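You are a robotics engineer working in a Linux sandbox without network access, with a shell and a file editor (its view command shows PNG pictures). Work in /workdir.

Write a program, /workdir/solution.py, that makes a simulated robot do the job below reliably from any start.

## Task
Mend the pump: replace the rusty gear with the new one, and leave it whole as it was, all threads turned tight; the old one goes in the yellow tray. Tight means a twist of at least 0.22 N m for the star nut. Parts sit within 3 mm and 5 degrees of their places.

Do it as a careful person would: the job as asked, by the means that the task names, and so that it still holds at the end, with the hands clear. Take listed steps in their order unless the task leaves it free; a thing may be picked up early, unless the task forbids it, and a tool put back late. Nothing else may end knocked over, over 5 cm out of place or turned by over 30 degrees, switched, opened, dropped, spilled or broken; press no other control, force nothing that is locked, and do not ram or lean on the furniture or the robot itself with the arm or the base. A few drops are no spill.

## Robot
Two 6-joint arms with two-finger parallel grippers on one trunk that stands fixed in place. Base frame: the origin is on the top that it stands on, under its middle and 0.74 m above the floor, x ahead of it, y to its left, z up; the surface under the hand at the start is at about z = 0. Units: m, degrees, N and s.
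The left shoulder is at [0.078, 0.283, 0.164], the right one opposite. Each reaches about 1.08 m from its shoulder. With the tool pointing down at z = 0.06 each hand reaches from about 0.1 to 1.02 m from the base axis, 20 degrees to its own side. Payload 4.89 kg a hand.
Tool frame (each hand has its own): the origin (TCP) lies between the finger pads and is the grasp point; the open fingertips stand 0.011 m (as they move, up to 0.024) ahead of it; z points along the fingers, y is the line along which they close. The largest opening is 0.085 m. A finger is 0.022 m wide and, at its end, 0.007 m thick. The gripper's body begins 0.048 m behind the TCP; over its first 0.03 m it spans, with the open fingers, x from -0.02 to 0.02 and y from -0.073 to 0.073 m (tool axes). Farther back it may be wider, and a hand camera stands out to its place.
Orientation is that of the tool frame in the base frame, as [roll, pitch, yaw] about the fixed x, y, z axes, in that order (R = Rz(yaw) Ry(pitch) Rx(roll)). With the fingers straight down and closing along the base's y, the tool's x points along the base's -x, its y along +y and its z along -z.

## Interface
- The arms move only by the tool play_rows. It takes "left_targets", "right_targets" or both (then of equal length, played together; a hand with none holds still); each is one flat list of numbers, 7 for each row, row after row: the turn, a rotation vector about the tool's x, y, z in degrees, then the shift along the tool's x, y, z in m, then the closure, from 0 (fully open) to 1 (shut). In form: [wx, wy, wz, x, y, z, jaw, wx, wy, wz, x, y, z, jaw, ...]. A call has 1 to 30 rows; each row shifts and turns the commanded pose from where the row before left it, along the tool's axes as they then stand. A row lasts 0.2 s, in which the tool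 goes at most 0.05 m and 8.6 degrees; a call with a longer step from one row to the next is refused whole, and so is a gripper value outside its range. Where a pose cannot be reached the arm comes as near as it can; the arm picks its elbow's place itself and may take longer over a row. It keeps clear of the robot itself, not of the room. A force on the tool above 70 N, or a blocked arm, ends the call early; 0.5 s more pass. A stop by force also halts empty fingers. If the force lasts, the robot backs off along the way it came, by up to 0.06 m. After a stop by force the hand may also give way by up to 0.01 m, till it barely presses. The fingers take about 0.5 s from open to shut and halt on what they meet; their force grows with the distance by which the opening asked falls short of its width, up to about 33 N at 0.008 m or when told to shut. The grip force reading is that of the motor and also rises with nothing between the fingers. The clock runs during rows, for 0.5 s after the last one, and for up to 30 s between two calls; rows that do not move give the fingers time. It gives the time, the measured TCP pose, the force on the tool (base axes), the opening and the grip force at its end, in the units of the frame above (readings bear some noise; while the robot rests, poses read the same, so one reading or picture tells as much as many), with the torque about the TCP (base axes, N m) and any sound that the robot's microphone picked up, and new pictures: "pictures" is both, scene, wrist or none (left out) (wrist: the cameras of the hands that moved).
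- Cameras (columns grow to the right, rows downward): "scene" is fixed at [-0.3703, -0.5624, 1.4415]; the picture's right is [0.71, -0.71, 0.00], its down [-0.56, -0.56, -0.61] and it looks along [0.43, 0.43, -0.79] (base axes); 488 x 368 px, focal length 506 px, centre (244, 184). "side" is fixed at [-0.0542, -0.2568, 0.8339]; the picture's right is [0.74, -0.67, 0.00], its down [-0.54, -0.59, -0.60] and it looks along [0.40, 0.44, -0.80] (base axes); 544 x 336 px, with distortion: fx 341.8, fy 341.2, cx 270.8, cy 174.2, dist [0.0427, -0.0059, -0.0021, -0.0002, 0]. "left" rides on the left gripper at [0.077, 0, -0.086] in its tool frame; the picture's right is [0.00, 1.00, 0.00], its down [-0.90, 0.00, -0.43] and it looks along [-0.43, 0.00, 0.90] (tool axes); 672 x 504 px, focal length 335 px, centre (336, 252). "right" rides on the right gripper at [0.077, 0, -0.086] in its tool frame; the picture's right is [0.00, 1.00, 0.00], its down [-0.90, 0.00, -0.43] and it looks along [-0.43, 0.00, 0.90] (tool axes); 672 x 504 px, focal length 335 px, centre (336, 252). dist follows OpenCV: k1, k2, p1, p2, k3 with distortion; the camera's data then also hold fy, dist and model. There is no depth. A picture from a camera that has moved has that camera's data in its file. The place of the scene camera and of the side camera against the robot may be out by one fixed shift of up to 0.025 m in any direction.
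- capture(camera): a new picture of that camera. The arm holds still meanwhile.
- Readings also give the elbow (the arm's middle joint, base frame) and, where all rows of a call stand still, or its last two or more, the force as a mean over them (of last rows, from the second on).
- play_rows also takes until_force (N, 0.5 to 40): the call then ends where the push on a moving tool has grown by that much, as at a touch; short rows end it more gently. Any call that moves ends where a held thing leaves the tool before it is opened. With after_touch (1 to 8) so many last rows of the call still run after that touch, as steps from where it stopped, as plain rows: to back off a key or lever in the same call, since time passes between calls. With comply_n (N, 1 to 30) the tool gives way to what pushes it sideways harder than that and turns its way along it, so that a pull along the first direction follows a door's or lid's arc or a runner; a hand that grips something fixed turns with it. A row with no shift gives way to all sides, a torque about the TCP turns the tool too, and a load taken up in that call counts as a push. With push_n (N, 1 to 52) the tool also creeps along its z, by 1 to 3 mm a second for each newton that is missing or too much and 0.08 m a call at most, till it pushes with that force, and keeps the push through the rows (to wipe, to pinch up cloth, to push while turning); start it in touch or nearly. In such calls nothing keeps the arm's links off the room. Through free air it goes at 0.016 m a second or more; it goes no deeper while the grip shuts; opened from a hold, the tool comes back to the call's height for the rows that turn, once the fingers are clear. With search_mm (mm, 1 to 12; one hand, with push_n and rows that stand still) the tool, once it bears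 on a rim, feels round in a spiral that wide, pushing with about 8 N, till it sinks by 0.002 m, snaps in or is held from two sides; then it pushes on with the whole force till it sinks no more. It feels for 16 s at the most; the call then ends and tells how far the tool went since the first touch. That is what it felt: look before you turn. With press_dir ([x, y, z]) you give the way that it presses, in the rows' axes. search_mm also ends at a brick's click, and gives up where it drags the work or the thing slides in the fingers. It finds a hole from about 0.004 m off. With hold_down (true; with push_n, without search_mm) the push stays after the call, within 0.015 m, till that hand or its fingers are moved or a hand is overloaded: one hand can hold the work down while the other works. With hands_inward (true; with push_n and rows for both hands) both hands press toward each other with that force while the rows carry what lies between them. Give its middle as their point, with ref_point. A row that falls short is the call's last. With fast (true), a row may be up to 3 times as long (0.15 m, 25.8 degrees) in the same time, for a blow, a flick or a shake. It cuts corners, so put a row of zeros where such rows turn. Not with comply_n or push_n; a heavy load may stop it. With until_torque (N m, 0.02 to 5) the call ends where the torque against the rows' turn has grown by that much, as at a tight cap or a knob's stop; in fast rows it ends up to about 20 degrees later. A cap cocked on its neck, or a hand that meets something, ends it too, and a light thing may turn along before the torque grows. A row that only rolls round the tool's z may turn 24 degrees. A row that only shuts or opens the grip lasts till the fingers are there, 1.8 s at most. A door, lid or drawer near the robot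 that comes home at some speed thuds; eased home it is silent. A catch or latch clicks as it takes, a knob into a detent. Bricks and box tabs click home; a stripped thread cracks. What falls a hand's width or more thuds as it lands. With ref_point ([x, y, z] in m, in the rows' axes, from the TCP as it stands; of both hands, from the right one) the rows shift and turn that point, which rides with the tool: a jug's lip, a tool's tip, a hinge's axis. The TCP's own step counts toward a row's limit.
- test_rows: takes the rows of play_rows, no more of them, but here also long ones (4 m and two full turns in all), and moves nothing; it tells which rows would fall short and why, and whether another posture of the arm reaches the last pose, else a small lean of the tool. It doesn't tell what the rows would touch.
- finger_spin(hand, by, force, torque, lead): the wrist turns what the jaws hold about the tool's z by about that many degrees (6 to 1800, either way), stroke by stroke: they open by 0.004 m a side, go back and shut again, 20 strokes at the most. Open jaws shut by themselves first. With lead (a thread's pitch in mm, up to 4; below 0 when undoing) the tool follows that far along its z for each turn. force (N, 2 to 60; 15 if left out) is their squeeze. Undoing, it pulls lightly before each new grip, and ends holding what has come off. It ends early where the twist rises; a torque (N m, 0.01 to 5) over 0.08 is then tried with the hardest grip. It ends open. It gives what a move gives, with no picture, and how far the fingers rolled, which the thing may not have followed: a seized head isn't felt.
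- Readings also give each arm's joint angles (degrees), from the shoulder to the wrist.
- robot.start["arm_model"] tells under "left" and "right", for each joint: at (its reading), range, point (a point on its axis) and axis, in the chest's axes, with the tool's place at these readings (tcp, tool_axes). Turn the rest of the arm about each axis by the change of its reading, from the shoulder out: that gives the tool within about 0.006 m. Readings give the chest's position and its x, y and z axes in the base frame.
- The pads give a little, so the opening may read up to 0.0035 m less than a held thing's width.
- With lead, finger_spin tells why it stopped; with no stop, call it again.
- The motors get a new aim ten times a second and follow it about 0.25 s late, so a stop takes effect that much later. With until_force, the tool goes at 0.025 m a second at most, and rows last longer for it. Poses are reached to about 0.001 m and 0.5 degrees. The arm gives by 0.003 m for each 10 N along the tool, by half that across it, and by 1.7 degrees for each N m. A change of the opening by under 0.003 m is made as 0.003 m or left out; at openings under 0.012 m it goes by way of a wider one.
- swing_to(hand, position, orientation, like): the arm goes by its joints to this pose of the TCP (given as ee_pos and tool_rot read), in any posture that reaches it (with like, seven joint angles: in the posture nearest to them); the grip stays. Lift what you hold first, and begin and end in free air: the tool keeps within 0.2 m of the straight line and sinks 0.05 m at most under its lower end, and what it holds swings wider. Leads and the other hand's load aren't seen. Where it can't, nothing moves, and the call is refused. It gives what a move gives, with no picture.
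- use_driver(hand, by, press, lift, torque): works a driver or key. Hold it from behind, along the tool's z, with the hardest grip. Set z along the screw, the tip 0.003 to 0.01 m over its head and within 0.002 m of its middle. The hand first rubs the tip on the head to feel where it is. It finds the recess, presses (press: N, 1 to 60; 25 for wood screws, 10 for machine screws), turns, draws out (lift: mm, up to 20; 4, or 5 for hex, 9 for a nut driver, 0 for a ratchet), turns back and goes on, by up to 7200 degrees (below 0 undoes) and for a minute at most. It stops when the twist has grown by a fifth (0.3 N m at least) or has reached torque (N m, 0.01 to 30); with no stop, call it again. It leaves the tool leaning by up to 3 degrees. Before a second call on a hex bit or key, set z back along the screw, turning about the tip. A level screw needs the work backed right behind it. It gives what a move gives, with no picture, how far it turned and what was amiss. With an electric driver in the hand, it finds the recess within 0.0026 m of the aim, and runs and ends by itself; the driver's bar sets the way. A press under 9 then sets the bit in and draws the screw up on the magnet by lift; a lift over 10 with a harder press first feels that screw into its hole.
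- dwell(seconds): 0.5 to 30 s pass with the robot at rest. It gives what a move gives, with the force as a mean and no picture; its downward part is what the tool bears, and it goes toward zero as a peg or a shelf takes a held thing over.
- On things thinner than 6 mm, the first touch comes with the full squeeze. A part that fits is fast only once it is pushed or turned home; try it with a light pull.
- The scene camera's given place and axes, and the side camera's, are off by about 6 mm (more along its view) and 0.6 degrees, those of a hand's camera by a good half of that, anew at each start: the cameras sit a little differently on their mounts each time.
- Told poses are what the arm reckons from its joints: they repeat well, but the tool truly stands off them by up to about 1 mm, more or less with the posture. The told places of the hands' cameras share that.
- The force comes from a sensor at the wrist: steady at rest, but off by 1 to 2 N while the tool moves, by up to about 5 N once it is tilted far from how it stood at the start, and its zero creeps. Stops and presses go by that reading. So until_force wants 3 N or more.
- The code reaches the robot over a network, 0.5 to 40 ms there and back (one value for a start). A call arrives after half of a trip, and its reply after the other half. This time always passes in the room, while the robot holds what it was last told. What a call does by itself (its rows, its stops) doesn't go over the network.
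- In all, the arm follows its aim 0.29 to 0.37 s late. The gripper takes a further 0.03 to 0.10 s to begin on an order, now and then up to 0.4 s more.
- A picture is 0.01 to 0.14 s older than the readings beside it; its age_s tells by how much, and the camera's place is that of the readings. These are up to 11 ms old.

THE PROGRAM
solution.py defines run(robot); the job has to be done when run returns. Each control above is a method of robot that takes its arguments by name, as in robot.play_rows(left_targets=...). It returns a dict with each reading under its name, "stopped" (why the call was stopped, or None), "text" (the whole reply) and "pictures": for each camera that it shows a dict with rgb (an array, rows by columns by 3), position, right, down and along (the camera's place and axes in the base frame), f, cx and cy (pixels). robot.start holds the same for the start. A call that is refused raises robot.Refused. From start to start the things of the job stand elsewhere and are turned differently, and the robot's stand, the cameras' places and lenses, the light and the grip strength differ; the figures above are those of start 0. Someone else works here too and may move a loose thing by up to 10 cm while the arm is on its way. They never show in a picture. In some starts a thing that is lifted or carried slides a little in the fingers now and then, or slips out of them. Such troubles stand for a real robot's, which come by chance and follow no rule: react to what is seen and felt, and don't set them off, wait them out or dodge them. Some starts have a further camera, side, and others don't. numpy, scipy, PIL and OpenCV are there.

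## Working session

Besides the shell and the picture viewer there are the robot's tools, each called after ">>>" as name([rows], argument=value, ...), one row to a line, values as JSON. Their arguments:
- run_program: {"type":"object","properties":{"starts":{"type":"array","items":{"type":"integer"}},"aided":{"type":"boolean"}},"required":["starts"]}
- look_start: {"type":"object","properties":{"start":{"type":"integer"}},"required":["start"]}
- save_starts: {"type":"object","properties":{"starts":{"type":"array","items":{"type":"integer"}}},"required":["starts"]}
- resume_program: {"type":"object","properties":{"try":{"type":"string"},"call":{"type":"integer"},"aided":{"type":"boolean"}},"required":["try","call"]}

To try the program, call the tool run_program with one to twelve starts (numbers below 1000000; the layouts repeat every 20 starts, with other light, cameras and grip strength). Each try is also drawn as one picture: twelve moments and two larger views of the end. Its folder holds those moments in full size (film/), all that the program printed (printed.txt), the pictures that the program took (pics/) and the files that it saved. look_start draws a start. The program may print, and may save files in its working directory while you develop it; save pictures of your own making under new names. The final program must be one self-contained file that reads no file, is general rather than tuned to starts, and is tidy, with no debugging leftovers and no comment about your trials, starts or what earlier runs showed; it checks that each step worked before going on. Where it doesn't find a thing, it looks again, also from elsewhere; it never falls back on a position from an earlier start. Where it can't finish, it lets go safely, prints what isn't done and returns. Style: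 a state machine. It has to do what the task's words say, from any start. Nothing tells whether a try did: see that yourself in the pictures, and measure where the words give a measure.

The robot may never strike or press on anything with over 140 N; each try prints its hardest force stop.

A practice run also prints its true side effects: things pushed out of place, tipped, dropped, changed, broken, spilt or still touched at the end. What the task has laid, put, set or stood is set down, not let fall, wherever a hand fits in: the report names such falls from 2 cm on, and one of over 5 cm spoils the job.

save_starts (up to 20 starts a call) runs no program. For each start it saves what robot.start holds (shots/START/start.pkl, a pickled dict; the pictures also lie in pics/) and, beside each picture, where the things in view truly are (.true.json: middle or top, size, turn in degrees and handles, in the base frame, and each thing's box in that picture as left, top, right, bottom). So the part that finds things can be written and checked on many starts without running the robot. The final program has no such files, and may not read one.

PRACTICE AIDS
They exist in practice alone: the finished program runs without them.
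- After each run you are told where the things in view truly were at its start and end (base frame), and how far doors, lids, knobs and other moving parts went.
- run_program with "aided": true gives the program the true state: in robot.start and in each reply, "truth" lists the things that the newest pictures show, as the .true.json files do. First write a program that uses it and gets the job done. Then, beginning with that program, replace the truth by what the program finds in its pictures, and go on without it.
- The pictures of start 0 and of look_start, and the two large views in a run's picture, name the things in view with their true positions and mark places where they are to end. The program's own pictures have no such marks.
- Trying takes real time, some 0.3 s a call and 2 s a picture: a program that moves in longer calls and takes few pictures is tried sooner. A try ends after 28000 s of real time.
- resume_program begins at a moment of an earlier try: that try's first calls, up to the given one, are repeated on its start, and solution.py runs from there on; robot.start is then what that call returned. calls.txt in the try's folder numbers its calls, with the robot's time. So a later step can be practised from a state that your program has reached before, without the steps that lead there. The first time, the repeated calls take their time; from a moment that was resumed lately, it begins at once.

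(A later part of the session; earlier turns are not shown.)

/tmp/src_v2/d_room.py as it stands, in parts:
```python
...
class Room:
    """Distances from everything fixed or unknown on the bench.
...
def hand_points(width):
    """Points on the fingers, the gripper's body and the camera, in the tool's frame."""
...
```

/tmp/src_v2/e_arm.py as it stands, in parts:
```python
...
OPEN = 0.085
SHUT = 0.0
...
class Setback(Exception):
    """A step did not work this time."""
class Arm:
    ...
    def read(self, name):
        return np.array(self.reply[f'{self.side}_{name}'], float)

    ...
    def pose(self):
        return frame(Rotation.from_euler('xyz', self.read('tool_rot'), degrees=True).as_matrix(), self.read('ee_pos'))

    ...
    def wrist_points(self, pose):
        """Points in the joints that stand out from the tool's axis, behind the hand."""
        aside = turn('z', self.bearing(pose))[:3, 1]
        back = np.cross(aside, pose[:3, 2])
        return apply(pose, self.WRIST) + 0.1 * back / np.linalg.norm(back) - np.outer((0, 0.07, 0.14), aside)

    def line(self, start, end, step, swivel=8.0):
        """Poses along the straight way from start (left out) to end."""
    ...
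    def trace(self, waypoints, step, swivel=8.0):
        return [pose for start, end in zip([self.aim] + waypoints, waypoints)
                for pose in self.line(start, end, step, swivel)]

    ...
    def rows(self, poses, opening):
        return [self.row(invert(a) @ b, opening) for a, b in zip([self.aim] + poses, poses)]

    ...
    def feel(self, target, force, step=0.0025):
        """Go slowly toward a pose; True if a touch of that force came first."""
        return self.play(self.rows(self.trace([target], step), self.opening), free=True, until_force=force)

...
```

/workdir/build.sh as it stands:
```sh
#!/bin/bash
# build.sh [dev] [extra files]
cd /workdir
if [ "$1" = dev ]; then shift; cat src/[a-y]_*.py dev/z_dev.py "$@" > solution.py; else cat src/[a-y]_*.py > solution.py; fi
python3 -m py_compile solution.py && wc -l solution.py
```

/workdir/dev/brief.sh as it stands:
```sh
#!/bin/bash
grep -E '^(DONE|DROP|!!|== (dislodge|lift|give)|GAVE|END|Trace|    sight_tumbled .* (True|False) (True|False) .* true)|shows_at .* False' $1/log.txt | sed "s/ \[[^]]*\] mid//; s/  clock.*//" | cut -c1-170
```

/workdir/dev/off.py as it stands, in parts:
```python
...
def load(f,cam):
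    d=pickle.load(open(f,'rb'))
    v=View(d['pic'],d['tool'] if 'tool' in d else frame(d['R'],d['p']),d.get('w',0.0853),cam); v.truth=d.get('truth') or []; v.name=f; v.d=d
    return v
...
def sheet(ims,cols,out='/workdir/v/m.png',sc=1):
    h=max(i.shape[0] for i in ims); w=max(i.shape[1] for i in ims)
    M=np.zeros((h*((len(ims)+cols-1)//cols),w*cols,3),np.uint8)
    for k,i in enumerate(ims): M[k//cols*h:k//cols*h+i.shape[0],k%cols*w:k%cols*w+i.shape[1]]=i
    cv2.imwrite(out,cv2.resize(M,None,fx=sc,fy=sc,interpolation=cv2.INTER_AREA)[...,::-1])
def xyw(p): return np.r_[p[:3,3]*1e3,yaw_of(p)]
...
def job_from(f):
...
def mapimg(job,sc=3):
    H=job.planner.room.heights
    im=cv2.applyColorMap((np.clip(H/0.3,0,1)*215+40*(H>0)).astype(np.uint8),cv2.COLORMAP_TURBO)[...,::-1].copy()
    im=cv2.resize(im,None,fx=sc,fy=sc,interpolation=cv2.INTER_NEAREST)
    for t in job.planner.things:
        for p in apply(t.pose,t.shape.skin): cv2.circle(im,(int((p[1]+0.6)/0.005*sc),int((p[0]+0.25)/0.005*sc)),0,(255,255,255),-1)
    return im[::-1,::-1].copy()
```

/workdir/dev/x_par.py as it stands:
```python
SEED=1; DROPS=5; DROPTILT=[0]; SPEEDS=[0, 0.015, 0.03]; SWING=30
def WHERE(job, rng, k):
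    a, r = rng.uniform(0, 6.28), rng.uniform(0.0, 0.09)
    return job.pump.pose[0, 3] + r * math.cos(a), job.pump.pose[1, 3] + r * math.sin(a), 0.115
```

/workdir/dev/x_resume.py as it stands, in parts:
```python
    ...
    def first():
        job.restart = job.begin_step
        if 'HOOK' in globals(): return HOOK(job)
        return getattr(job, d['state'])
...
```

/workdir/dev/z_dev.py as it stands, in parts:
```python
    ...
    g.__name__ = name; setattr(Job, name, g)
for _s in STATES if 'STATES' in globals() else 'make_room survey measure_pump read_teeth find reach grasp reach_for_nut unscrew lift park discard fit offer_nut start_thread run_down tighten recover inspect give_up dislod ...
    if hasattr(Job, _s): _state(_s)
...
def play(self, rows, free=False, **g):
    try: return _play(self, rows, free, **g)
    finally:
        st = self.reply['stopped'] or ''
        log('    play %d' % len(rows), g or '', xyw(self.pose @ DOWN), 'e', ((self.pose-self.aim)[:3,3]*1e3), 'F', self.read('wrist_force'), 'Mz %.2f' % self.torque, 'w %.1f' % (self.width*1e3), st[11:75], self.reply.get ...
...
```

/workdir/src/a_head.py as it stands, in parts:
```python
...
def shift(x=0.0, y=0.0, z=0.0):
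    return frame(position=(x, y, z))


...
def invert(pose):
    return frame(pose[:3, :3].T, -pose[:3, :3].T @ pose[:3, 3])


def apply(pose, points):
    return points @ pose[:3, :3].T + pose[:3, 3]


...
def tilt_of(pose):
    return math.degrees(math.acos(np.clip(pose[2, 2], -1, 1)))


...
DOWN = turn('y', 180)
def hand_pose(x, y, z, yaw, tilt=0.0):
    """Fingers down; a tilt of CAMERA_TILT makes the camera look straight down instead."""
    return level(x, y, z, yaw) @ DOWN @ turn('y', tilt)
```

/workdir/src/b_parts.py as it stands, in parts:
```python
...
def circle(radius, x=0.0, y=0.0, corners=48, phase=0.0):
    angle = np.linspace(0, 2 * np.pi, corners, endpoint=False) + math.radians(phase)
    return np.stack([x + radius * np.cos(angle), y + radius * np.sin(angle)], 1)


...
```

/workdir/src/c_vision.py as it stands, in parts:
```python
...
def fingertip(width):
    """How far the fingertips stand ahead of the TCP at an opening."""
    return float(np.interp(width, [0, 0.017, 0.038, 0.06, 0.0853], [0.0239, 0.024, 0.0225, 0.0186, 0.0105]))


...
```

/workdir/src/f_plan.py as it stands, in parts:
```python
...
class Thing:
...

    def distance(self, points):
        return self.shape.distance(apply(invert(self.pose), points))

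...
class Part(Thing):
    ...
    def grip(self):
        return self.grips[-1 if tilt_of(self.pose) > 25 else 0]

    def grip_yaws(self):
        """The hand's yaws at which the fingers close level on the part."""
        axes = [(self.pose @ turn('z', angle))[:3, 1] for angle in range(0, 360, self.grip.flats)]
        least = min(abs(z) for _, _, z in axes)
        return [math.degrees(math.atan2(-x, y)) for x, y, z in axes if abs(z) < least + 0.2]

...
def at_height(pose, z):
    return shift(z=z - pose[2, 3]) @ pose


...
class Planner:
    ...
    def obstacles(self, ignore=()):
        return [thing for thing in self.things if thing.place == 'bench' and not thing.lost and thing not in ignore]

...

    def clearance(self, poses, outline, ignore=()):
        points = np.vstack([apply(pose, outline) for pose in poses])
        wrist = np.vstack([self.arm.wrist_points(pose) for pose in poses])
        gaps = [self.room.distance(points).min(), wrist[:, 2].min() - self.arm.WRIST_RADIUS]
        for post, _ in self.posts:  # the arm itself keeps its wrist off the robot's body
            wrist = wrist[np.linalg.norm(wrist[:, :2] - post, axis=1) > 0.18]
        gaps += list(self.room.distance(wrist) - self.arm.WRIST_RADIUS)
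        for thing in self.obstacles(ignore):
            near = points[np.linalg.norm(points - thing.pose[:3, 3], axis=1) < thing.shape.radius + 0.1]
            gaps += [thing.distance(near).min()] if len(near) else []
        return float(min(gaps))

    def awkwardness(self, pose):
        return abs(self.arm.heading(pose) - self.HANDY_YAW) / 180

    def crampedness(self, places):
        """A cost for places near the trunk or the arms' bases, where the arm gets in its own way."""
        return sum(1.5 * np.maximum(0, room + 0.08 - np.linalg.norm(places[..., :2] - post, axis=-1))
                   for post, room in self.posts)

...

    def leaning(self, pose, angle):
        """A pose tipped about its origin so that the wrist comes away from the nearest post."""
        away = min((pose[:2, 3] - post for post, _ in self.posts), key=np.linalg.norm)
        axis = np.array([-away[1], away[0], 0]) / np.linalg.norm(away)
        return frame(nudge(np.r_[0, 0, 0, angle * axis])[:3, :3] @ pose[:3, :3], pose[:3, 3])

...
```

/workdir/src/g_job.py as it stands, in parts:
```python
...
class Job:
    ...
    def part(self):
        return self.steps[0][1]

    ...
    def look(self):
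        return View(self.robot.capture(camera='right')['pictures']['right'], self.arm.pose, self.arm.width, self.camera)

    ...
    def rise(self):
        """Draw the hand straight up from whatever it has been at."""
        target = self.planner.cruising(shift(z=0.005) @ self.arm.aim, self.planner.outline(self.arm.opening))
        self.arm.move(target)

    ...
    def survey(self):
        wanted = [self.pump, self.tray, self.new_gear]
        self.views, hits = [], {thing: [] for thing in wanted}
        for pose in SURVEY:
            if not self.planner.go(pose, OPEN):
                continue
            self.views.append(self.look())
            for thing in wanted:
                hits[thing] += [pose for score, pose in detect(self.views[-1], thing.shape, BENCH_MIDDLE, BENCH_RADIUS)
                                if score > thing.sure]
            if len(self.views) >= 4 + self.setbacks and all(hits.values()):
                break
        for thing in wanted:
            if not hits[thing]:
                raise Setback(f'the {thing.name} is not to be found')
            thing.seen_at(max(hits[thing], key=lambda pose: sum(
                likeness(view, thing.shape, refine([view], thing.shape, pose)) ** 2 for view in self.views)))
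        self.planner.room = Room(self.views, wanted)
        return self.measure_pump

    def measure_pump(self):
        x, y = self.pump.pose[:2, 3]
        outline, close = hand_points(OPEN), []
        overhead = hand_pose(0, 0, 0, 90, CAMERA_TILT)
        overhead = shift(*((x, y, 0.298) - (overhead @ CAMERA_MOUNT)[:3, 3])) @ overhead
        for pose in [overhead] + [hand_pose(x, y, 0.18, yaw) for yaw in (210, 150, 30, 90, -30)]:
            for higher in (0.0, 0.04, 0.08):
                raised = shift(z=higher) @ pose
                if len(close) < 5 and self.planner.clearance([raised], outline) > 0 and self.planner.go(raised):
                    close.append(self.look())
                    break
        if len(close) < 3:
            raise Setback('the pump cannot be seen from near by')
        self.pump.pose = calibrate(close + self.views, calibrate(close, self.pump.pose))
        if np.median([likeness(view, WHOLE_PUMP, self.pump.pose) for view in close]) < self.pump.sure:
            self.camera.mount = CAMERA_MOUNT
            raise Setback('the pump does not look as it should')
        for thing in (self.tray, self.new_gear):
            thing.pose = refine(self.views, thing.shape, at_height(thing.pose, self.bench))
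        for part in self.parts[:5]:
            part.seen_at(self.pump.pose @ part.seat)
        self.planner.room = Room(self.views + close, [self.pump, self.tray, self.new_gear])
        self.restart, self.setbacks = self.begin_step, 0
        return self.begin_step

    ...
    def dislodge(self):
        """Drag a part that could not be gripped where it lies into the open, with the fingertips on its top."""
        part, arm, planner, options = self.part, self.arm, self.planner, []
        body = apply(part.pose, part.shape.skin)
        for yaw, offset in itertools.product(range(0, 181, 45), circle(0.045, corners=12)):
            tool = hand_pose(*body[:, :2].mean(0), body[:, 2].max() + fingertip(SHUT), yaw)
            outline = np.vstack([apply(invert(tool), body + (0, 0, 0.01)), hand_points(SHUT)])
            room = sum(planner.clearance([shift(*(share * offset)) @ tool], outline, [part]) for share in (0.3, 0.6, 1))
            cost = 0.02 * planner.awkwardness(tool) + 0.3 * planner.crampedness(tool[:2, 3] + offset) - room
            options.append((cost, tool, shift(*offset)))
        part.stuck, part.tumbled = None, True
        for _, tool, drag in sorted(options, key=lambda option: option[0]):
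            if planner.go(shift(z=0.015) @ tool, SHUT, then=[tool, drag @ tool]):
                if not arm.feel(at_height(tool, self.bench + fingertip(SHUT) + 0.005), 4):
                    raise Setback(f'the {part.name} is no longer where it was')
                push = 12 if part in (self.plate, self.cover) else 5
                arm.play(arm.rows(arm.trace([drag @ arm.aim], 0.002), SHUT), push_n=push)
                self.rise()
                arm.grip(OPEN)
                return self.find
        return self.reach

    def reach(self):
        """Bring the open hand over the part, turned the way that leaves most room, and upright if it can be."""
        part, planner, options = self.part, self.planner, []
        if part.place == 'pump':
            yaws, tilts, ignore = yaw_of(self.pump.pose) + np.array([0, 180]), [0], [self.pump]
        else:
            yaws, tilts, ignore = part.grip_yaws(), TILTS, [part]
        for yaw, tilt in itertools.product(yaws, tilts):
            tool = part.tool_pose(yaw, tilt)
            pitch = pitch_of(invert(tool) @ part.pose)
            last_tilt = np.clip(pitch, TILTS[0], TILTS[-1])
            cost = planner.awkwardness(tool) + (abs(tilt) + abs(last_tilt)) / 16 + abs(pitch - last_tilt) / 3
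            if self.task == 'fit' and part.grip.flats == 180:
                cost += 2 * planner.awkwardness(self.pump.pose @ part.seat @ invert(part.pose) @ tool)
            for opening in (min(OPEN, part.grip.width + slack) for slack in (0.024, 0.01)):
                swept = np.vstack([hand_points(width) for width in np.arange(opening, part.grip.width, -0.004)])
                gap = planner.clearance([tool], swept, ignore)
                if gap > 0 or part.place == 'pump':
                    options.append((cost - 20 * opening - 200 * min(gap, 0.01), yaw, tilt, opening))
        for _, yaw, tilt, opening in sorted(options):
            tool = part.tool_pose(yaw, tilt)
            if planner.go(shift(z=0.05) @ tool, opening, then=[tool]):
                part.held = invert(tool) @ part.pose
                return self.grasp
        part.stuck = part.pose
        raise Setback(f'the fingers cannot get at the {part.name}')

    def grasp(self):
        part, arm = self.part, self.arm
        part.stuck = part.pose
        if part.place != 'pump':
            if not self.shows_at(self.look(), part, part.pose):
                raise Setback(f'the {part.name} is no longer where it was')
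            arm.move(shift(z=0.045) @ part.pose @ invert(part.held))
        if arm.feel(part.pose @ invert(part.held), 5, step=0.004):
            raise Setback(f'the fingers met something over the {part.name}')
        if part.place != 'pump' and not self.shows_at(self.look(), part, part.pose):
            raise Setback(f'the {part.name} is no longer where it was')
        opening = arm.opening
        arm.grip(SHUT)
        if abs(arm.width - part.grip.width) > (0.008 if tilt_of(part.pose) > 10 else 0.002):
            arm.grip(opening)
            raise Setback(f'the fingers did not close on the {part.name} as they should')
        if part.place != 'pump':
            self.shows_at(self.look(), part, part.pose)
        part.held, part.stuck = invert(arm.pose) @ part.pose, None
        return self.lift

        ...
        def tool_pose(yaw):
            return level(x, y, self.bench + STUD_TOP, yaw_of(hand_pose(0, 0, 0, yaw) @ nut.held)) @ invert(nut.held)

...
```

```bash
cd /workdir; dev/brief.sh runs/032_start34; grep -A4 '== dislodge' runs/032_start34/log.txt | grep -E "push_n|until" | cut -c1-150
```

```text
DONE after setbacks 0 held [   0.5    0.   -20.2 -179.9    0. ]
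DROP 1 0.115 0.0
    sight_tumbled bearing plate True False [159.9 100.    3.7] true [0.16, 0.1, 0.005] -103.0 0
    shows_at rear star nut False [140.1 115.1  -1.   -0.7   0. ] 0.00 true [0.099, 0.122, 0.011] 23.0 0
!!  Setback the fingers cannot get at the bearing plate [159.1  93.7 199.8 -89.9 179.9]
    sight_tumbled bearing plate True False [159.9  99.9   3.5] true [0.16, 0.1, 0.005] -103.0 0
== dislodge ('fit', 'bearing plate')
    sight_tumbled bearing plate True False [160.9  57.3   3.6] true [0.161, 0.057, 0.005] -103.0 0
== lift ('fit', 'bearing plate')
== lift ('fit', 'bearing plate')
DONE after setbacks 2.5 held [  0.4   0.  -20.2 179.9   0.2]
DROP 2 0.115 0.0
    sight_tumbled bearing plate True True [178.5 148.5  13. ] true [0.179, 0.148, 0.014] -101.0 18
!!  Setback the fingers cannot get at the bearing plate [179.6 135.1 199.9  -0.2 179.9]
    sight_tumbled bearing plate True True [178.8 148.6  13.1] true [0.179, 0.148, 0.014] -101.0 18
== dislodge ('fit', 'bearing plate')
    sight_tumbled bearing plate True False [162.3 123.9   3.7] true [0.162, 0.124, 0.005] -97.0 0
!!  Setback the fingers cannot get at the bearing plate [180.6 148.7 200.1  -0.1 179.9]
    sight_tumbled bearing plate True False [162.3 124.2   3.7] true [0.162, 0.124, 0.005] -97.0 0
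== dislodge ('fit', 'bearing plate')
    sight_tumbled bearing plate True False [162.5  80.5   3.6] true [0.162, 0.08, 0.005] -97.0 0
!!  Setback the fingers cannot get at the bearing plate [162.4 124.6 200.6   0.  180. ]
    sight_tumbled bearing plate True False [162.4  80.3   3.9] true [0.162, 0.08, 0.005] -97.0 0
== dislodge ('fit', 'bearing plate')
    sight_tumbled bearing plate True False [163.4 124.8   3.8] true [0.163, 0.125, 0.005] -97.0 0
!!  Setback the fingers cannot get at the bearing plate [162.6  80.8 199.7 -90.2 179.9]
    sight_tumbled bearing plate True False [163.2 125.1   3.9] true [0.163, 0.125, 0.005] -97.0 0
== dislodge ('fit', 'bearing plate')
    sight_tumbled bearing plate True False [163.7  81.4   3.6] true [0.164, 0.081, 0.005] -97.0 0
!!  Setback the fingers cannot get at the bearing plate [ 163.8  125.8  200.4 -180.   179.9]
    sight_tumbled bearing plate True False [163.9  81.7   3.5] true [0.164, 0.081, 0.005] -97.0 0
== dislodge ('fit', 'bearing plate')
    sight_tumbled bearing plate True False [164.2 126.2   3.6] true [0.164, 0.126, 0.005] -97.0 0
!!  Setback the fingers cannot get at the bearing plate [ 163.4   81.5  199.9 -126.9  179.8]
    sight_tumbled bearing plate True False [164.5 126.2   3.7] true [0.164, 0.126, 0.005] -97.0 0
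== dislodge ('fit', 'bearing plate')
    sight_tumbled bearing plate True False [164.3  81.2   3.8] true [0.164, 0.081, 0.005] -97.0 0
!!  Setback the fingers cannot get at the bearing plate [ 164.8  126.6  200.4 -180.   179.7]
GAVE UP
END real 708 cpu 174 clock 892
    play 8 {'until_force': 4} [159.8 100.3  34.  135.2   0.1] e [-0.1  0.5  0. ] F [-0.8  0.3  1.1] Mz 0.03 w 0.0 row 8 (right hand): the force on the
    play 23 {'push_n': 12} [160.7  57.3  33.7 135.2   0.4] e [0. 0. 0.] F [-1.7  6.  10.5] Mz 0.02 w 0.0  
    play 16 {'until_force': 4} [178.9 148.9  46.1  45.1   0.1] e [0.  0.4 0. ] F [-1.6 -0.5  0.7] Mz 0.01 w 0.0 row 11 (right hand): the force on the 
    play 23 {'push_n': 12} [157.5 112.6  33.7  45.    0.6] e [0. 0. 0.] F [ 3.   5.3 12.8] Mz -0.02 w 0.0  
    play 8 {'until_force': 4} [162.8 124.3  33.9   0.1   0.2] e [ 0.5  0.1 -0. ] F [-1.6 -0.6  0.3] Mz 0.02 w 0.0 row 8 (right hand): the force on the
    play 23 {'push_n': 12} [162.8  80.9  33.9   0.1   0.6] e [0. 0. 0.] F [-1.9  6.4 11.4] Mz -0.03 w 0.0  
    play 8 {'until_force': 4} [162.7  80.7  33.8  -0.2   0.1] e [0.2 0.4 0. ] F [-0.5  0.1  1.2] Mz 0.01 w 0.0 row 8 (right hand): the force on the to
    play 23 {'push_n': 12} [163.4 125.5  33.9  -0.1   0.2] e [0. 0. 0.] F [ 0.  -7.2 12.4] Mz 0.01 w 0.0  
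    play 8 {'until_force': 4} [163.8 125.1  33.7   0.1   0.1] e [ 0.5  0.1 -0. ] F [-0.9 -0.4  0.3] Mz 0.00 w 0.0 row 8 (right hand): the force on the
    play 23 {'push_n': 12} [164.4  81.8  33.8   0.1   0.5] e [0. 0. 0.] F [-1.7  6.  11.6] Mz -0.01 w 0.0  
    play 8 {'until_force': 4} [164.   81.9  33.8 180.    0.1] e [ 0.1  0.1 -0. ] F [-0.9 -0.5  0.8] Mz 0.01 w 0.0 row 8 (right hand): the force on the
    play 23 {'push_n': 12} [164.9 127.3  33.9 180.    0.3] e [0. 0. 0.] F [-0.3 -7.2 12.8] Mz 0.01 w 0.0  
    play 8 {'until_force': 4} [164.4 126.5  33.8   0.1   0.2] e [-0.1  0.3  0. ] F [-1.3 -0.3  0.8] Mz 0.01 w 0.0 row 8 (right hand): the force on the
    play 23 {'push_n': 12} [164.4  83.2  33.8   0.1   0.6] e [0. 0. 0.] F [-1.1  5.8 11.7] Mz -0.02 w 0.0  
```

```bash
cd /workdir; ls runs/032_start34/film | tail -4; python3 -c "
import cv2,glob
im=cv2.imread('runs/032_start34/film.png'); cv2.imwrite('v/m.png', im[600:,680:1240])"
```

```text
08_722s.png
09_815s.png
10_867s.png
11_892s.png
```

View /workdir/v/m.png

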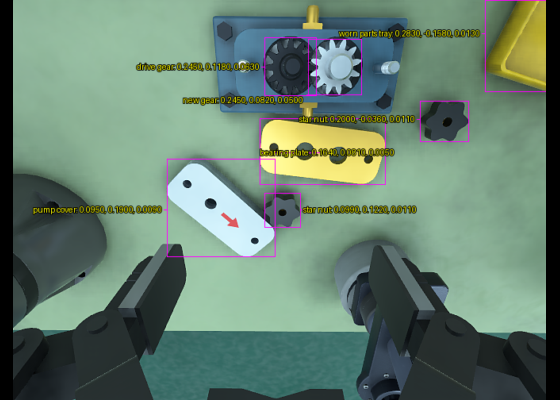

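```bash
cd /workdir; python3 - <<'E'
p='src/g_job.py'; s=open(p).read()
old=s[s.index("        body = apply(part.pose, part.shape.skin)\n        for yaw, offset"):s.index("        part.stuck, part.tumbled = None, True")]
new='''        body, hand = apply(part.pose, part.shape.skin), hand_points(min(OPEN, part.grip.width + 0.024))
        for offset in np.vstack([circle(distance, corners=16) for distance in (0.025, 0.05, 0.08, 0.11)]):
            drag = shift(*offset)
            room = max(planner.clearance([drag @ part.tool_pose(yaw)], hand, [part]) for yaw in part.grip_yaws())
            cost = 0.05 * np.linalg.norm(offset) + 0.3 * planner.crampedness(part.pose[:2, 3] + offset)
            for yaw in range(0, 181, 45):
                tool = hand_pose(*body[:, :2].mean(0), body[:, 2].max() + fingertip(SHUT), yaw)
                outline = np.vstack([apply(invert(tool), body + (0, 0, 0.006)), hand_points(SHUT)])
                gap = planner.clearance(arm.line(tool, drag @ tool, 0.02), outline, [part])
                options.append((cost + 0.02 * planner.awkwardness(tool) - 3 * min(room, 0.01) - 4 * min(gap, 0.004),
                                tool, drag))
'''
s=s.replace(old,new)
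open(p,'w').write(s)
E
cd dev; cat > t22.py <<'E'
from off import *
for f in sorted(glob.glob(sys.argv[1]+'/st*_dislodge.pk'))[:4]:
    job=job_from(f); part=[p for p in job.parts if sys.argv[2] in p.name][0]; job.steps=[('fit',part)]
    n=[0]
    def go(goal,opening=None,then=()):
        n[0]+=1
        if n[0]<3: print('   ',xyw(then[0]@DOWN).round(),'->',xyw(then[1]@DOWN).round())
        return False
    job.planner.go=go
    t=time.time(); print(f[-18:],xyw(part.pose).round(),tilt_of(part.pose)); job.dislodge(); print(time.time()-t)
E
python3 t22.py ../runs/032_start34 plate; python3 t22.py ../runs/029_start24 'new gear'
```

```text
/st019_dislodge.pk [ 160.  100.   -2. -103.] 0.017226337017062037
    [160. 100.  32.  45.] -> [202.  -2.  32.  45.]
    [160. 100.  32.   0.] -> [202.  -2.  32.   0.]
3.3726768493652344
/st078_dislodge.pk [ 180.  148.    8. -101.] 18.4651142492655
    [179. 149.  51. 135.] -> [221. 250.  51. 135.]
    [179. 149.  51. 135.] -> [210. 222.  51. 135.]
2.9866690635681152
/st098_dislodge.pk [162. 124.  -1. -97.] 0.01752896228169177
    [162. 124.  33.  90.] -> [132.  50.  33.  90.]
    [162. 124.  33. 135.] -> [132.  50.  33. 135.]
2.9722137451171875
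/st118_dislodge.pk [162.  80.  -1. -97.] 0.020165217590301734
    [162.  80.  33.  45.] -> [205. -21.  33.  45.]
    [162.  80.  33.   0.] -> [205. -21.  33.   0.]
2.993535041809082
/st039_dislodge.pk [ 252. -313.   20.  122.] 89.86616674367714
    [ 240. -300.   62.   90.] -> [ 314. -269.   62.   90.]
    [ 240. -300.   62.   90.] -> [ 342. -342.   62.   90.]
2.183602809906006
/st099_dislodge.pk [ 275. -316.   19.  116.] 90.1489964181412
    [ 263. -303.   61.   90.] -> [ 343. -303.   61.   90.]
    [ 263. -303.   61.   45.] -> [ 343. -303.   61.   45.]
1.8841257095336914
/st132_dislodge.pk [ 303. -325.   20.  103.] 89.89221990652379
    [ 291. -312.   61.   90.] -> [ 337. -293.   61.   90.]
    [ 291. -312.   61.   90.] -> [ 341. -312.   61.   90.]
1.6232621669769287
```

```bash
cd /workdir; sed -i 's/- 3 \* min(room, 0.01) - 4 \* min(gap, 0.004),/- 3 * min(room, 0.01) - 20 * min(gap, 0.001),/' src/g_job.py; cd dev; python3 t22.py ../runs/032_start34 plate; python3 - <<'E'
from off import *
job=job_from('../runs/032_start34/st019_dislodge.pk')
for t in job.planner.things: print(t.name,t.place,xyw(t.pose).round())
sheet([mapimg(job,4)],1)
E
```

```text
/st019_dislodge.pk [ 160.  100.   -2. -103.] 0.017226337017062037
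    [160. 100.  32.  90.] -> [129.  26.  32.  90.]
    [160. 100.  32.  90.] -> [142.  82.  32.  90.]
3.901655435562134
/st078_dislodge.pk [ 180.  148.    8. -101.] 18.4651142492655
    [179. 149.  51.  90.] -> [137.  47.  51.  90.]
    [179. 149.  51.  90.] -> [161. 131.  51.  90.]
3.017510175704956
/st098_dislodge.pk [162. 124.  -1. -97.] 0.01752896228169177
    [162. 124.  33.  90.] -> [143.  78.  33.  90.]
    [162. 124.  33.  90.] -> [145. 107.  33.  90.]
3.291626453399658
/st118_dislodge.pk [162.  80.  -1. -97.] 0.020165217590301734
    [162.  80.  33.  90.] -> [145.  98.  33.  90.]
    [162.  80.  33.  90.] -> [127.  45.  33.  90.]
3.32484769821167
pump bench [245. 100.  -1. -90.]
tray bench [ 283. -158.   -1.   76.]
front star nut bench [199. -35.  -1.  90.]
rear star nut bench [ 99. 122.  -1.  23.]
cover bench [  95.  190.   -1. -135.]
bearing plate bench [ 160.  100.   -2. -103.]
rusty gear bench [ 284. -158.    3.  -90.]
new gear pump [245.  82.  29. -90.]
```

View /workdir/v/m.png

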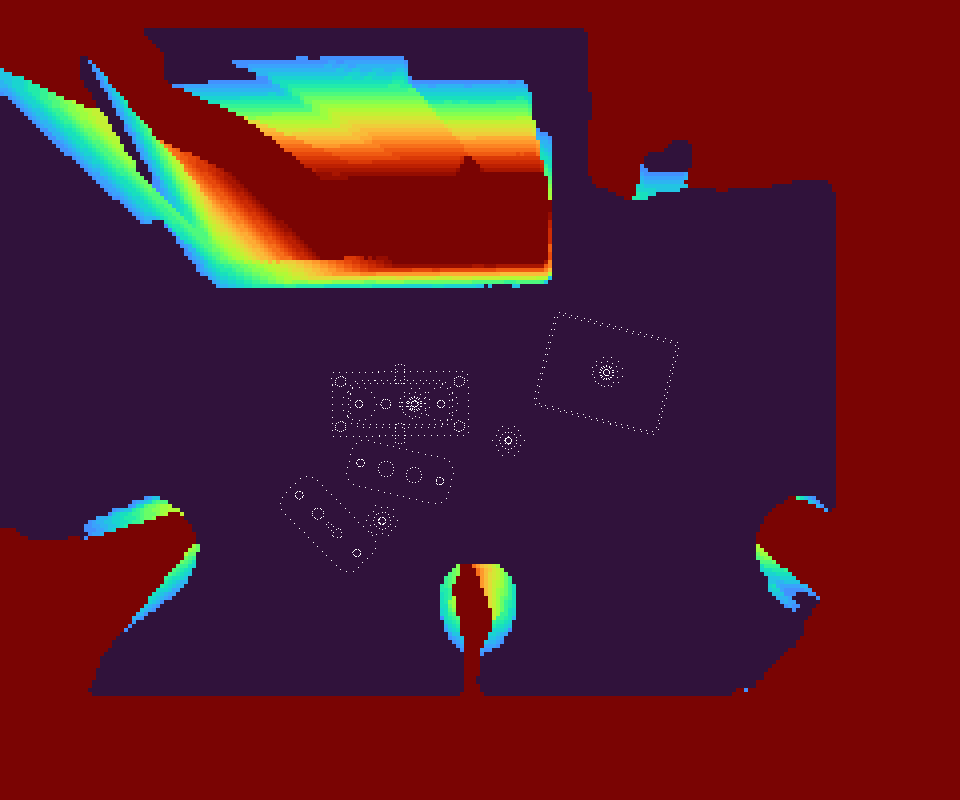

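```bash
cd /workdir; sed -i 's/SEED=1; DROPS=5/SEED=1; DROPS=6/' dev/x_par.py; ./build.sh dev dev/x_resume.py dev/x_par.py dev/x_drop.py
```

```text
1817 solution.py
```

>>> resume_program(try="030_start34", call=237, aided=true)

```text
start 34: the program ran to its end; ended at 1265 s after 325 calls; force stops 1, the hardest at 70 N; side effects: none; picture: runs/033_start34/film.png
truly, at the start (base frame, m): new gear middle [0.094, -0.044, 0.02], turned 167.0 degrees; bearing plate middle [0.245, 0.1, 0.055], turned -90.0 degrees; pump cover middle [0.245, 0.1, 0.069], turned -90.0 degrees; star nut middle [0.245, 0.151, 0.089], turned -90.0 degrees; star nut middle [0.245, 0.049, 0.089], turned -90.0 degrees; yellow tray top [0.283, -0.158, 0.004], turned 76.0 degrees; repair tool box lid middle [0.589, -0.33, 0.167], turned to -0.0 degrees (shut 0.0, open 105.0); leaflet middle [0.483, 0.118, 0.133], turned -89.0 degrees; repair tool box middle [0.59, -0.33, 0.062], turned -90.0 degrees; worn parts tray middle [0.283, -0.158, 0.013], turned 76.0 degrees
truly, at the end (base frame, m): drive gear middle [0.245, 0.118, 0.063], turned -90.0 degrees; new gear middle [0.245, 0.082, 0.05], turned 135.0 degrees; bearing plate middle [0.34, 0.121, 0.005], turned -69.0 degrees; pump cover middle [0.095, 0.19, 0.009], turned -135.0 degrees; star nut middle [0.08, 0.104, 0.011], turned -59.0 degrees; star nut middle [0.208, -0.05, 0.011], turned -16.0 degrees; rusty gear middle [0.269, -0.183, 0.024], turned -76.0 degrees; yellow tray top [0.27, -0.183, 0.004], turned 75.0 degrees; leaflet middle [0.483, 0.118, 0.133], turned -89.0 degrees; worn parts tray middle [0.27, -0.183, 0.013], turned 75.0 degrees
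truly, parts that move: repair tool box lid turns from 0 (shut) to 105 (open) degrees: -0 at the start, -0 to -0 on the way, -0 at the end
drop: the bearing plate slipped out of the fingers
reach: the fingers cannot get at the bearing plate
reach: the fingers cannot get at the bearing plate
reach: the fingers cannot get at the bearing plate
drop: the bearing plate slipped out of the fingers
reach: the fingers cannot get at the bearing plate
dislodge: stopped in row 8 (right hand): the force on the tool passed its limit at 70 N (the readings are from after the stop); the commanded pose is now the measured one
reach: the fingers cannot get at the bearing plate
drop: the bearing plate slipped out of the fingers
reach: the fingers cannot get at the bearing plate
drop: the bearing plate slipped out of the fingers
reach: the fingers cannot get at the bearing plate
reach: the fingers cannot get at the bearing plate
reach: the fingers cannot get at the bearing plate
drop: the bearing plate slipped out of the fingers
reach: the fingers cannot get at the bearing plate
reach: the fingers cannot get at the bearing plate
reach: the fingers cannot get at the bearing plate
reach: the fingers cannot get at the bearing plate
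reach: the fingers cannot get at the bearing plate
reach: the fingers cannot get at the bearing plate
reach: the fingers cannot get at the bearing plate
```

```bash
cd /workdir; dev/brief.sh runs/033_start34; python3 -c "
import cv2,glob
im=cv2.imread('runs/033_start34/film.png'); cv2.imwrite('v/m.png', im[600:,680:1240])"
```

```text
DONE after setbacks 0 held [   0.5    0.   -20.2 -179.9    0. ]
DROP 1 0.115 0.0
    sight_tumbled bearing plate True False [155.9 102.6   3.9] true [0.156, 0.103, 0.005] -105.0 0
!!  Setback the fingers cannot get at the bearing plate [159.8  93.8 199.7  -0.1 179.7]
    sight_tumbled bearing plate True False [155.9 102.8   3.6] true [0.156, 0.103, 0.005] -105.0 0
== dislodge ('fit', 'bearing plate')
    sight_tumbled bearing plate True False [175.1  22.7   3.9] true [0.175, 0.023, 0.005] -84.0 0
    shows_at rear star nut False [140.1 115.1  -1.   -0.7   0. ] 0.00 true [0.08, 0.104, 0.011] -59.0 0
!!  Setback the fingers cannot get at the bearing plate [ 156.   103.2  200.4 -143.3  179.7]
    sight_tumbled bearing plate True False [175.2  22.9   3.7] true [0.175, 0.023, 0.005] -84.0 0
== dislodge ('fit', 'bearing plate')
    sight_tumbled bearing plate True False [147.6  95.6   3.9] true [0.148, 0.095, 0.005] -84.0 0
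    shows_at front star nut False [199.3 -35.5  -1.   89.7   0. ] 0.06 true [0.208, -0.05, 0.011] -16.0 0
!!  Setback the fingers cannot get at the bearing plate [175.7  22.9 200.  -90.2 179.7]
    sight_tumbled bearing plate True False [147.7  95.6   3.5] true [0.148, 0.095, 0.005] -84.0 0
== dislodge ('fit', 'bearing plate')
    sight_tumbled bearing plate True False [148.7 -12.1   3.5] true [0.149, -0.012, 0.005] -84.0 0
== lift ('fit', 'bearing plate')
DONE after setbacks 4 held [ -0.4   0.1 -20.7 179.8   0.2]
DROP 2 0.115 0.0
    sight_tumbled bearing plate True True [172.2 143.   14. ] true [0.172, 0.143, 0.014] -113.0 10
!!  Setback the fingers cannot get at the bearing plate [180.  135.1 200.    0.  180. ]
    sight_tumbled bearing plate True True [172.3 143.1  14.7] true [0.172, 0.143, 0.014] -113.0 10
== dislodge ('fit', 'bearing plate')
!!  Setback stopped in row 8 (right hand): the force on the tool passed its limit at 70 N (the readings are from after the stop); the commanded pose is now the measured o
    sight_tumbled bearing plate True False [158.2 112.4   3.7] true [0.158, 0.112, 0.005] -112.0 0
!!  Setback the fingers cannot get at the bearing plate [173.2 143.4 199.3  -0.2 179.9]
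    sight_tumbled bearing plate True False [158.4 112.5   3.8] true [0.158, 0.112, 0.005] -112.0 0
== dislodge ('fit', 'bearing plate')
    sight_tumbled bearing plate True False [127.   43.    3.7] true [0.127, 0.043, 0.005] -112.0 0
== lift ('fit', 'bearing plate')
DONE after setbacks 4 held [ -0.1   0.1 -20.5 179.9   0.3]
DONE after setbacks 0 held [ -0.1   0.1 -20.5 179.9   0.3]
DROP 4 0.115 0.015
    sight_tumbled bearing plate True True [282.1 210.6  10.7] true [0.282, 0.21, 0.012] -22.0 14
!!  Setback the fingers cannot get at the bearing plate [225.5 175.1 200.3  -0.2 179.9]
    sight_tumbled bearing plate True True [282.1 210.4  10.9] true [0.282, 0.21, 0.012] -22.0 14
== dislodge ('fit', 'bearing plate')
    sight_tumbled bearing plate True False [267.5 251.9   3.6] true [0.268, 0.252, 0.005] -21.0 0
== lift ('fit', 'bearing plate')
DONE after setbacks 2 held [ -0.    0.  -20.8 179.9   0.2]
DROP 5 0.115 0.015
    sight_tumbled bearing plate True False [321.   88.8   3.9] true [0.321, 0.089, 0.005] -92.0 0
!!  Setback the fingers cannot get at the bearing plate [240.8  72.5 199.7 -90.1 179.9]
    sight_tumbled bearing plate True False [320.8  88.8   3.7] true [0.321, 0.089, 0.005] -92.0 0
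== dislodge ('fit', 'bearing plate')
    sight_tumbled bearing plate True False [321.6  10.3   3.5] true [0.321, 0.01, 0.005] -92.0 0
!!  Setback the fingers cannot get at the bearing plate [292.8 117.3 200.   89.8 179.9]
    sight_tumbled bearing plate True False [321.3  10.3   3.8] true [0.321, 0.01, 0.005] -92.0 0
== dislodge ('fit', 'bearing plate')
    sight_tumbled bearing plate True False [349.  -26.7   3.7] true [0.349, -0.027, 0.005] -89.0 0
!!  Setback the fingers cannot get at the bearing plate [293.1  38.5 199.5  -0.1 179.9]
    sight_tumbled bearing plate True False [348.6 -26.4   3.7] true [0.349, -0.027, 0.005] -89.0 0
== dislodge ('fit', 'bearing plate')
    sight_tumbled bearing plate True False [308.2 -41.5   3.6] true [0.308, -0.042, 0.005] -87.0 0
    shows_at tray False [ 283.  -158.    -0.8   75.8    0. ] 0.30 true [0.27, -0.182, 0.013] 75.0 0
== lift ('fit', 'bearing plate')
DONE after setbacks 4 held [   0.     0.   -20.7 -180.     0.2]
DROP 6 0.115 0.03
    sight_tumbled bearing plate True False [340.  121.6   3.7] true [0.34, 0.121, 0.005] -69.0 0
!!  Setback the fingers cannot get at the bearing plate [ 280.9  194.5  200.3 -180.   179.9]
    sight_tumbled bearing plate True False [340.  121.6   3.8] true [0.34, 0.121, 0.005] -69.0 0
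== dislodge ('fit', 'bearing plate')
!!  Setback the fingers cannot get at the bearing plate [299.9 121.7 200.1  89.9 179.9]
    sight_tumbled bearing plate True False [339.8 121.7   3.8] true [0.34, 0.121, 0.005] -69.0 0
== dislodge ('fit', 'bearing plate')
!!  Setback the fingers cannot get at the bearing plate [ 299.9  121.5  199.9 -179.9  179.9]
    sight_tumbled bearing plate True False [340.  121.6   3.6] true [0.34, 0.121, 0.005] -69.0 0
== dislodge ('fit', 'bearing plate')
!!  Setback the fingers cannot get at the bearing plate [299.7 121.4 199.7  90.1 179.9]
    sight_tumbled bearing plate True False [339.9 121.7   3.7] true [0.34, 0.121, 0.005] -69.0 0
== dislodge ('fit', 'bearing plate')
!!  Setback the fingers cannot get at the bearing plate [300.  121.5 200.    0.  179.9]
    sight_tumbled bearing plate True False [339.9 121.6   3.6] true [0.34, 0.121, 0.005] -69.0 0
== dislodge ('fit', 'bearing plate')
!!  Setback the fingers cannot get at the bearing plate [299.8 121.4 200.2   0.  179.8]
    sight_tumbled bearing plate True False [339.8 121.6   3.7] true [0.34, 0.121, 0.005] -69.0 0
== dislodge ('fit', 'bearing plate')
!!  Setback the fingers cannot get at the bearing plate [299.8 121.3 200.2 179.9 179.9]
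GAVE UP
END real 1327 cpu 362 clock 1265
```

```bash
cd /workdir; grep -B6 -A3 'passed its limit' runs/033_start34/log.txt | head -12| cut -c1-200; f=$(ls runs/033_start34/st*_dislodge.pk | tail -1); echo $f; cd dev; python3 - <<E
from off import *
job=job_from('../$f'); P=job.planner; part=job.plate
for tilt in (0,20,-20,35,-35):
  for yaw in range(0,360,45):
    tool=hand_pose(*part.pose[:2,3],0.01,yaw,tilt)@shift(z=-fingertip(0))
    pts=apply(tool,hand_points(0)); w=job.arm.wrist_points(tool)
    print(tilt,yaw,'hand %.0f wrist %.0f all %.0f'%(P.room.distance(pts).min()*1e3,(P.room.distance(w)-0.055).min()*1e3,P.clearance([tool],hand_points(0),[part])*1e3), end=' | ' if yaw%180<135 else '\n')
H=P.room.heights; j=int((0.12+0.6)/0.005); print([(round(-250+5*i),int(H[i,j]*1e3)) for i in range(126,150,1)])
E
```

```text
  look 21 [172.7 143.2 199.3 179.9   0.1] w 84.7
    tumbled 11s 0.95 [173. 144.   8.  66.  10.] | 0.95 [ 173.  144.    8. -114.   10.] | 0.95 [ 173.  144.    8. -114.   10.] | 0.95 [173. 144.   8.  66.  10.]
    sight_tumbled bearing plate True True [ 173.2  143.3    9.8 -113.7   10.6] mid [172.3 143.1  14.7] true [0.172, 0.143, 0.014] -113.0 10
== dislodge ('fit', 'bearing plate')  clock 673 real 417 cpu 101 call 101
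    play 17  [172.8 143.   69.4  90.2   0.1] e [ 0.3 -0.   0.1] F [-1.  -0.2 -0.5] Mz 0.01 w 0.0  
    play 17 {'until_force': 4} [172.7 143.   44.1  90.2   0.1] e [ 0.3 -0.1 -0. ] F [-1.2 -0.6  0.7] Mz 0.01 w 0.0 row 13 (right hand): the force on the tool changed by as much as 
    play 55 {'push_n': 12} [144.5  79.   33.9  90.2   0.1] e [0. 0. 0.] F [-1.3 -0.7  1. ] Mz 0.01 w 0.0 row 8 (right hand): the force on the tool passed its limit at 70 
!!  Setback stopped in row 8 (right hand): the force on the tool passed its limit at 70 N (the readings are from after the stop); the commanded pose is now the measured one [144.5  79.   33.9  90.2 17
== recover ('fit', 'bearing plate')  clock 707 real 460 cpu 106 call 106
    play 1  [144.6  79.   34.2  90.2   0.1] e [0.1 0.  0.3] F [-0.6 -0.5  0.8] Mz 0.00 w 18.1  
    play 4  [143.6  78.3 139.   90.2   0.1] e [-0.3 -0.2  0. ] F [-1.4  0.1 -0.8] Mz -0.01 w 18.1  
runs/033_start34/st325_dislodge.pk
0 0 hand 12 wrist -28 all -28 | 0 45 hand -17 wrist -28 all -28 | 0 90 hand -28 wrist -28 all -28 | 0 135 hand -38 wrist -28 all -38
0 180 hand -48 wrist -28 all -48 | 0 225 hand -38 wrist -28 all -38 | 0 270 hand -28 wrist -28 all -28 | 0 315 hand -17 wrist -28 all -28
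20 0 hand -53 wrist -72 all -72 | 20 45 hand -39 wrist -62 all -62 | 20 90 hand -28 wrist -42 all -42 | 20 135 hand -8 wrist 13 all -8
20 180 hand -8 wrist 39 all -8 | 20 225 hand -8 wrist 31 all -8 | 20 270 hand -28 wrist 17 all -28 | 20 315 hand -38 wrist -28 all -38
-20 0 hand 38 wrist 39 all -3 | -20 45 hand 8 wrist 31 all -8 | -20 90 hand -28 wrist 17 all -28 | -20 135 hand -62 wrist -28 all -62
-20 180 hand -88 wrist -72 all -88 | -20 225 hand -64 wrist -62 all -64 | -20 270 hand -28 wrist -42 all -42 | -20 315 hand 8 wrist 13 all -4
35 0 hand -93 wrist -82 all -93 | 35 45 hand -60 wrist -72 all -72 | 35 90 hand -28 wrist -46 all -46 | 35 135 hand 18 wrist 38 all -10
35 180 hand 32 wrist 41 all -7 | 35 225 hand 18 wrist 68 all -10 | 35 270 hand -28 wrist 56 all -28 | 35 315 hand -62 wrist -36 all -62
-35 0 hand 38 wrist 41 all -13 | -35 45 hand 18 wrist 68 all -13 | -35 90 hand -28 wrist 56 all -28 | -35 135 hand -82 wrist -36 all -82
-35 180 hand -113 wrist -82 all -113 | -35 225 hand -83 wrist -72 all -83 | -35 270 hand -28 wrist -46 all -46 | -35 315 hand 18 wrist 38 all -10
[(380, 0), (385, 0), (390, 59), (395, 109), (400, 150), (405, 199), (410, 250), (415, 270), (420, 280), (425, 290), (430, 300), (435, 300), (440, 300), (445, 300), (450, 300), (455, 300), (460, 300), (465, 300), (470, 300), (475, 300), (480, 300), (485, 300), (490, 300), (495, 300)]
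```

```bash
cd /workdir; python3 - <<'E'
p='src/f_plan.py'; s=open(p).read()
old=s[s.index("    def clearance("):s.index("    def awkwardness")]
new='''    def gaps(self, points, ignore=()):
        """Distances of points from the nearest obstacle."""
        gaps = self.room.distance(points)
        for thing in self.obstacles(ignore):
            near = np.linalg.norm(points - thing.pose[:3, 3], axis=-1) < thing.shape.radius + 0.1
            gaps[near] = np.minimum(gaps[near], thing.distance(points[near]))
        return gaps

    def clearance(self, poses, outline, ignore=()):
        points = np.vstack([apply(pose, outline) for pose in poses])
        wrist = np.vstack([self.arm.wrist_points(pose) for pose in poses])
        lowest = wrist[:, 2].min()
        for post, _ in self.posts:  # the arm itself keeps its wrist off the robot's body
            wrist = wrist[np.linalg.norm(wrist[:, :2] - post, axis=1) > 0.18]
        return min(self.gaps(points, ignore).min(), self.room.distance(wrist).min(initial=lowest) - self.arm.WRIST_RADIUS)

'''
s=s.replace(old,new)
s=s.replace('''    def leaning(self''','''    def drags(self, part):
        """(Pose of the shut hand on a part's top, shift) that would bring it into the open, the best first."""
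        body, hand = apply(part.pose, part.shape.skin), hand_points(min(OPEN, part.grip.width + 0.024))
        top, sole = np.r_[body[:, :2].mean(0), body[:, 2].max()], body * (1, 1, 0) + (0, 0, body[:, 2].min() + 0.006)
        shifts = []
        for direction in circle(1.0, corners=16):
            offsets = np.outer(np.arange(0.005, 0.151, 0.005), np.r_[direction, 0])
            scrapes = np.cumsum((self.gaps(sole + offsets[:, None], [part]) < 0.001).sum(1))
            for offset, scraped in zip(offsets[4::5], scrapes[4::5]):
                room = max(self.clearance([shift(*offset) @ part.tool_pose(yaw)], hand, [part])
                           for yaw in part.grip_yaws())
                shifts.append((0.002 * scraped - 3 * min(room, 0.015) + 0.05 * np.linalg.norm(offset)
                               + 0.3 * self.crampedness(top + offset), *offset))
        for _, *offset in sorted(shifts)[:20]:
            tools = [hand_pose(*top, yaw, tilt) @ shift(z=-fingertip(SHUT))
                     for tilt in (0, 20, -20) for yaw in (90, 45, 135, 0, 180)]
            for tool in tools:
                way = self.arm.line(shift(z=0.005) @ tool, shift(z=0.005) @ shift(*offset) @ tool, 0.015)
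                if self.clearance(way, hand_points(SHUT), [part]) > 0.002:
                    yield tool, shift(*offset)

    def leaning(self''')
open(p,'w').write(s)
p='src/g_job.py'; s=open(p).read()
old=s[s.index("        part, arm, planner, options = self.part, self.arm, self.planner, []\n        body, hand"):s.index("    def reach(self)")]
new='''        part, arm = self.part, self.arm
        part.stuck, part.tumbled = None, True
        for tool, drag in self.planner.drags(part):
            if self.planner.go(shift(z=0.02) @ tool, SHUT, then=[tool, drag @ tool]):
                if not arm.feel(at_height(tool, self.bench + fingertip(SHUT) + 0.006), 4):
                    raise Setback(f'the {part.name} is no longer where it was')
                arm.play(arm.rows(arm.trace([drag @ arm.aim], 0.003), SHUT), until_force=25,
                         push_n=12 if part in (self.plate, self.cover) else 5, press_dir=(-tool[2, :3]).tolist())
                self.rise()
                arm.grip(OPEN)
                return self.find
        return self.reach

'''
s=s.replace(old,new)
s=s.replace('''        self.planner.room = Room(self.views, wanted)
        return self.measure_pump
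''','''        self.planner.room = Room(self.views, wanted)
        return self.look_back

    def look_back(self):
        """Add a picture from the bench's far side, which shows the space over whatever leans away."""
        x, y = self.pump.pose[:2, 3]
        if self.planner.go(hand_pose(min(x + 0.3, self.planner.room.far_side() - 0.17), y + 0.03, 0.41, 180)):
            self.views.append(self.look())
            self.planner.room = Room(self.views, self.planner.obstacles())
        return self.measure_pump
''')
s=s.replace("Room(self.views + close, [self.pump, self.tray, self.new_gear])","Room(self.views + close, self.planner.obstacles())")
open(p,'w').write(s)
p='src/d_room.py'; s=open(p).read()
s=s.replace('''    def distance(self, points):''','''    def far_side(self):
        """The largest x at which a stretch of bare bench was seen."""
        return self.CORNER[0] + self.CELL * np.flatnonzero((self.heights == 0).sum(1) > 20).max(initial=0)

    def distance(self, points):''')
open(p,'w').write(s)
E
sed -i 's/make_room survey measure_pump/make_room survey look_back measure_pump/' dev/z_dev.py
awk 'length>120{print FILENAME": "FNR": "length}' src/*.py
cd dev; python3 t22.py ../runs/032_start34 plate; sed -i 's/\[:4\]:/[:12]:/' t22.py; python3 t22.py ../runs/033_start34 plate; python3 - <<'E'
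from off import *
for f in sorted(glob.glob('../runs/030_*/st*_measure_pump.pk')):
    job=job_from2=None
    d=pickle.load(open(f,'rb')); R=Room([],[]); R.heights=d['heights'].astype(float)
    print(f[12:19], round(R.far_side(),3), round(R.far_side()-d['things']['pump'][1][0,3],3))
E
```

```text
src/f_plan.py: 99: 122
/st019_dislodge.pk [ 160.  100.   -2. -103.] 0.017226337017062037
    [160. 100.  32.  90.] -> [125.  65.  32.  90.]
    [160. 100.  32. 135.] -> [125.  65.  32. 135.]
4.741778373718262
/st078_dislodge.pk [ 180.  148.    8. -101.] 18.4651142492655
    [179. 149.  51.  90.] -> [144. 113.  51.  90.]
    [179. 149.  51.  45.] -> [144. 113.  51.  45.]
4.6745827198028564
/st098_dislodge.pk [162. 124.  -1. -97.] 0.01752896228169177
    [162. 124.  33.  90.] -> [134.  55.  33.  90.]
    [162. 124.  33. 180.] -> [134.  55.  33. 180.]
5.162654399871826
/st118_dislodge.pk [162.  80.  -1. -97.] 0.020165217590301734
    [162.  80.  33.  45.] -> [162.   5.  33.  45.]
    [162.  80.  33.   0.] -> [162.   5.  33.   0.]
5.676515817642212
/st019_dislodge.pk [ 156.  103.   -1. -105.] 0.01003125733908389
    [156. 103.  32.  45.] -> [156.   3.  32.  45.]
    [156. 103.  32.  45.] -> [156. -22.  32.  45.]
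4.98927116394043
/st040_dislodge.pk [175.  23.  -1. -84.] 0.016888265233075277
    [175.  23.  33. 180.] -> [129.  42.  33. 180.]
    [181.  29.  31.  45.] -> [135.  48.  31.  45.]
5.017593622207642
/st061_dislodge.pk [148.  96.  -1. -84.] 0.010561877543615287
    [148.  96.  32.  90.] -> [148.  -4.  32.  90.]
    [148.  96.  32.  45.] -> [148.  -4.  32.  45.]
3.8558385372161865
/st101_dislodge.pk [ 173.  143.   10. -114.] 10.645043963636917
    [172. 143.  54.  90.] -> [149. 134.  54.  90.]
    [172. 143.  54.  45.] -> [149. 134.  54.  45.]
4.361297130584717
/st123_dislodge.pk [ 158.  113.   -1. -112.] 0.019578296777042113
    [158. 113.  33.  90.] -> [130.  43.  33.  90.]
    [158. 113.  33. 135.] -> [130.  43.  33. 135.]
5.337679147720337
/st163_dislodge.pk [282. 209.   6. -22.] 13.70476352975664
    [282. 210.  47.  90.] -> [253. 280.  47.  90.]
    [282. 210.  47.  45.] -> [253. 280.  47.  45.]
4.860774517059326
/st202_dislodge.pk [321.  89.  -1. -92.] 0.006940545374912606
    [313.  89.  31. 180.] -> [313.  14.  31. 180.]
    [313.  89.  31. 180.] -> [313. -11.  31. 180.]
4.320597410202026
/st224_dislodge.pk [321.  10.  -1. -92.] 0.006042754626099404
    [321.  10.  33.  90.] -> [312. -13.  33.  90.]
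    [321.  10.  33.   0.] -> [312. -13.  33.   0.]
3.592167854309082
/st245_dislodge.pk [349. -26.  -1. -89.] 0.004367762370061862
    [349. -26.  33.   0.] -> [320.  43.  33.   0.]
    [349. -26.  33.   0.] -> [313.   9.  33.   0.]
4.120135307312012
/st285_dislodge.pk [340. 122.  -1. -69.] 0.011103720899887778
    [332. 122.  31. 180.] -> [322. 145.  31. 180.]
    [332. 122.  31. 180.] -> [313. 168.  31. 180.]
5.063766002655029
/st293_dislodge.pk [340. 122.  -1. -69.] 0.0061985846550407465
    [332. 122.  31. 180.] -> [322.  99.  31. 180.]
    [332. 122.  31. 180.] -> [322. 145.  31. 180.]
4.276353597640991
/st301_dislodge.pk [340. 122.  -1. -69.] 0.006380448907039546
    [332. 122.  31. 180.] -> [322. 145.  31. 180.]
    [332. 122.  31. 180.] -> [313. 168.  31. 180.]
4.407236814498901
start33 0.72 0.477
start34 0.715 0.467
start36 0.66 0.468
start37 0.615 0.471
start38 0.72 0.471
start39 0.71 0.461
start40 0.71 0.469
start42 0.66 0.46
start43 0.67 0.473
start46 0.745 0.449
start47 0.61 0.462
start50 0.66 0.467
```

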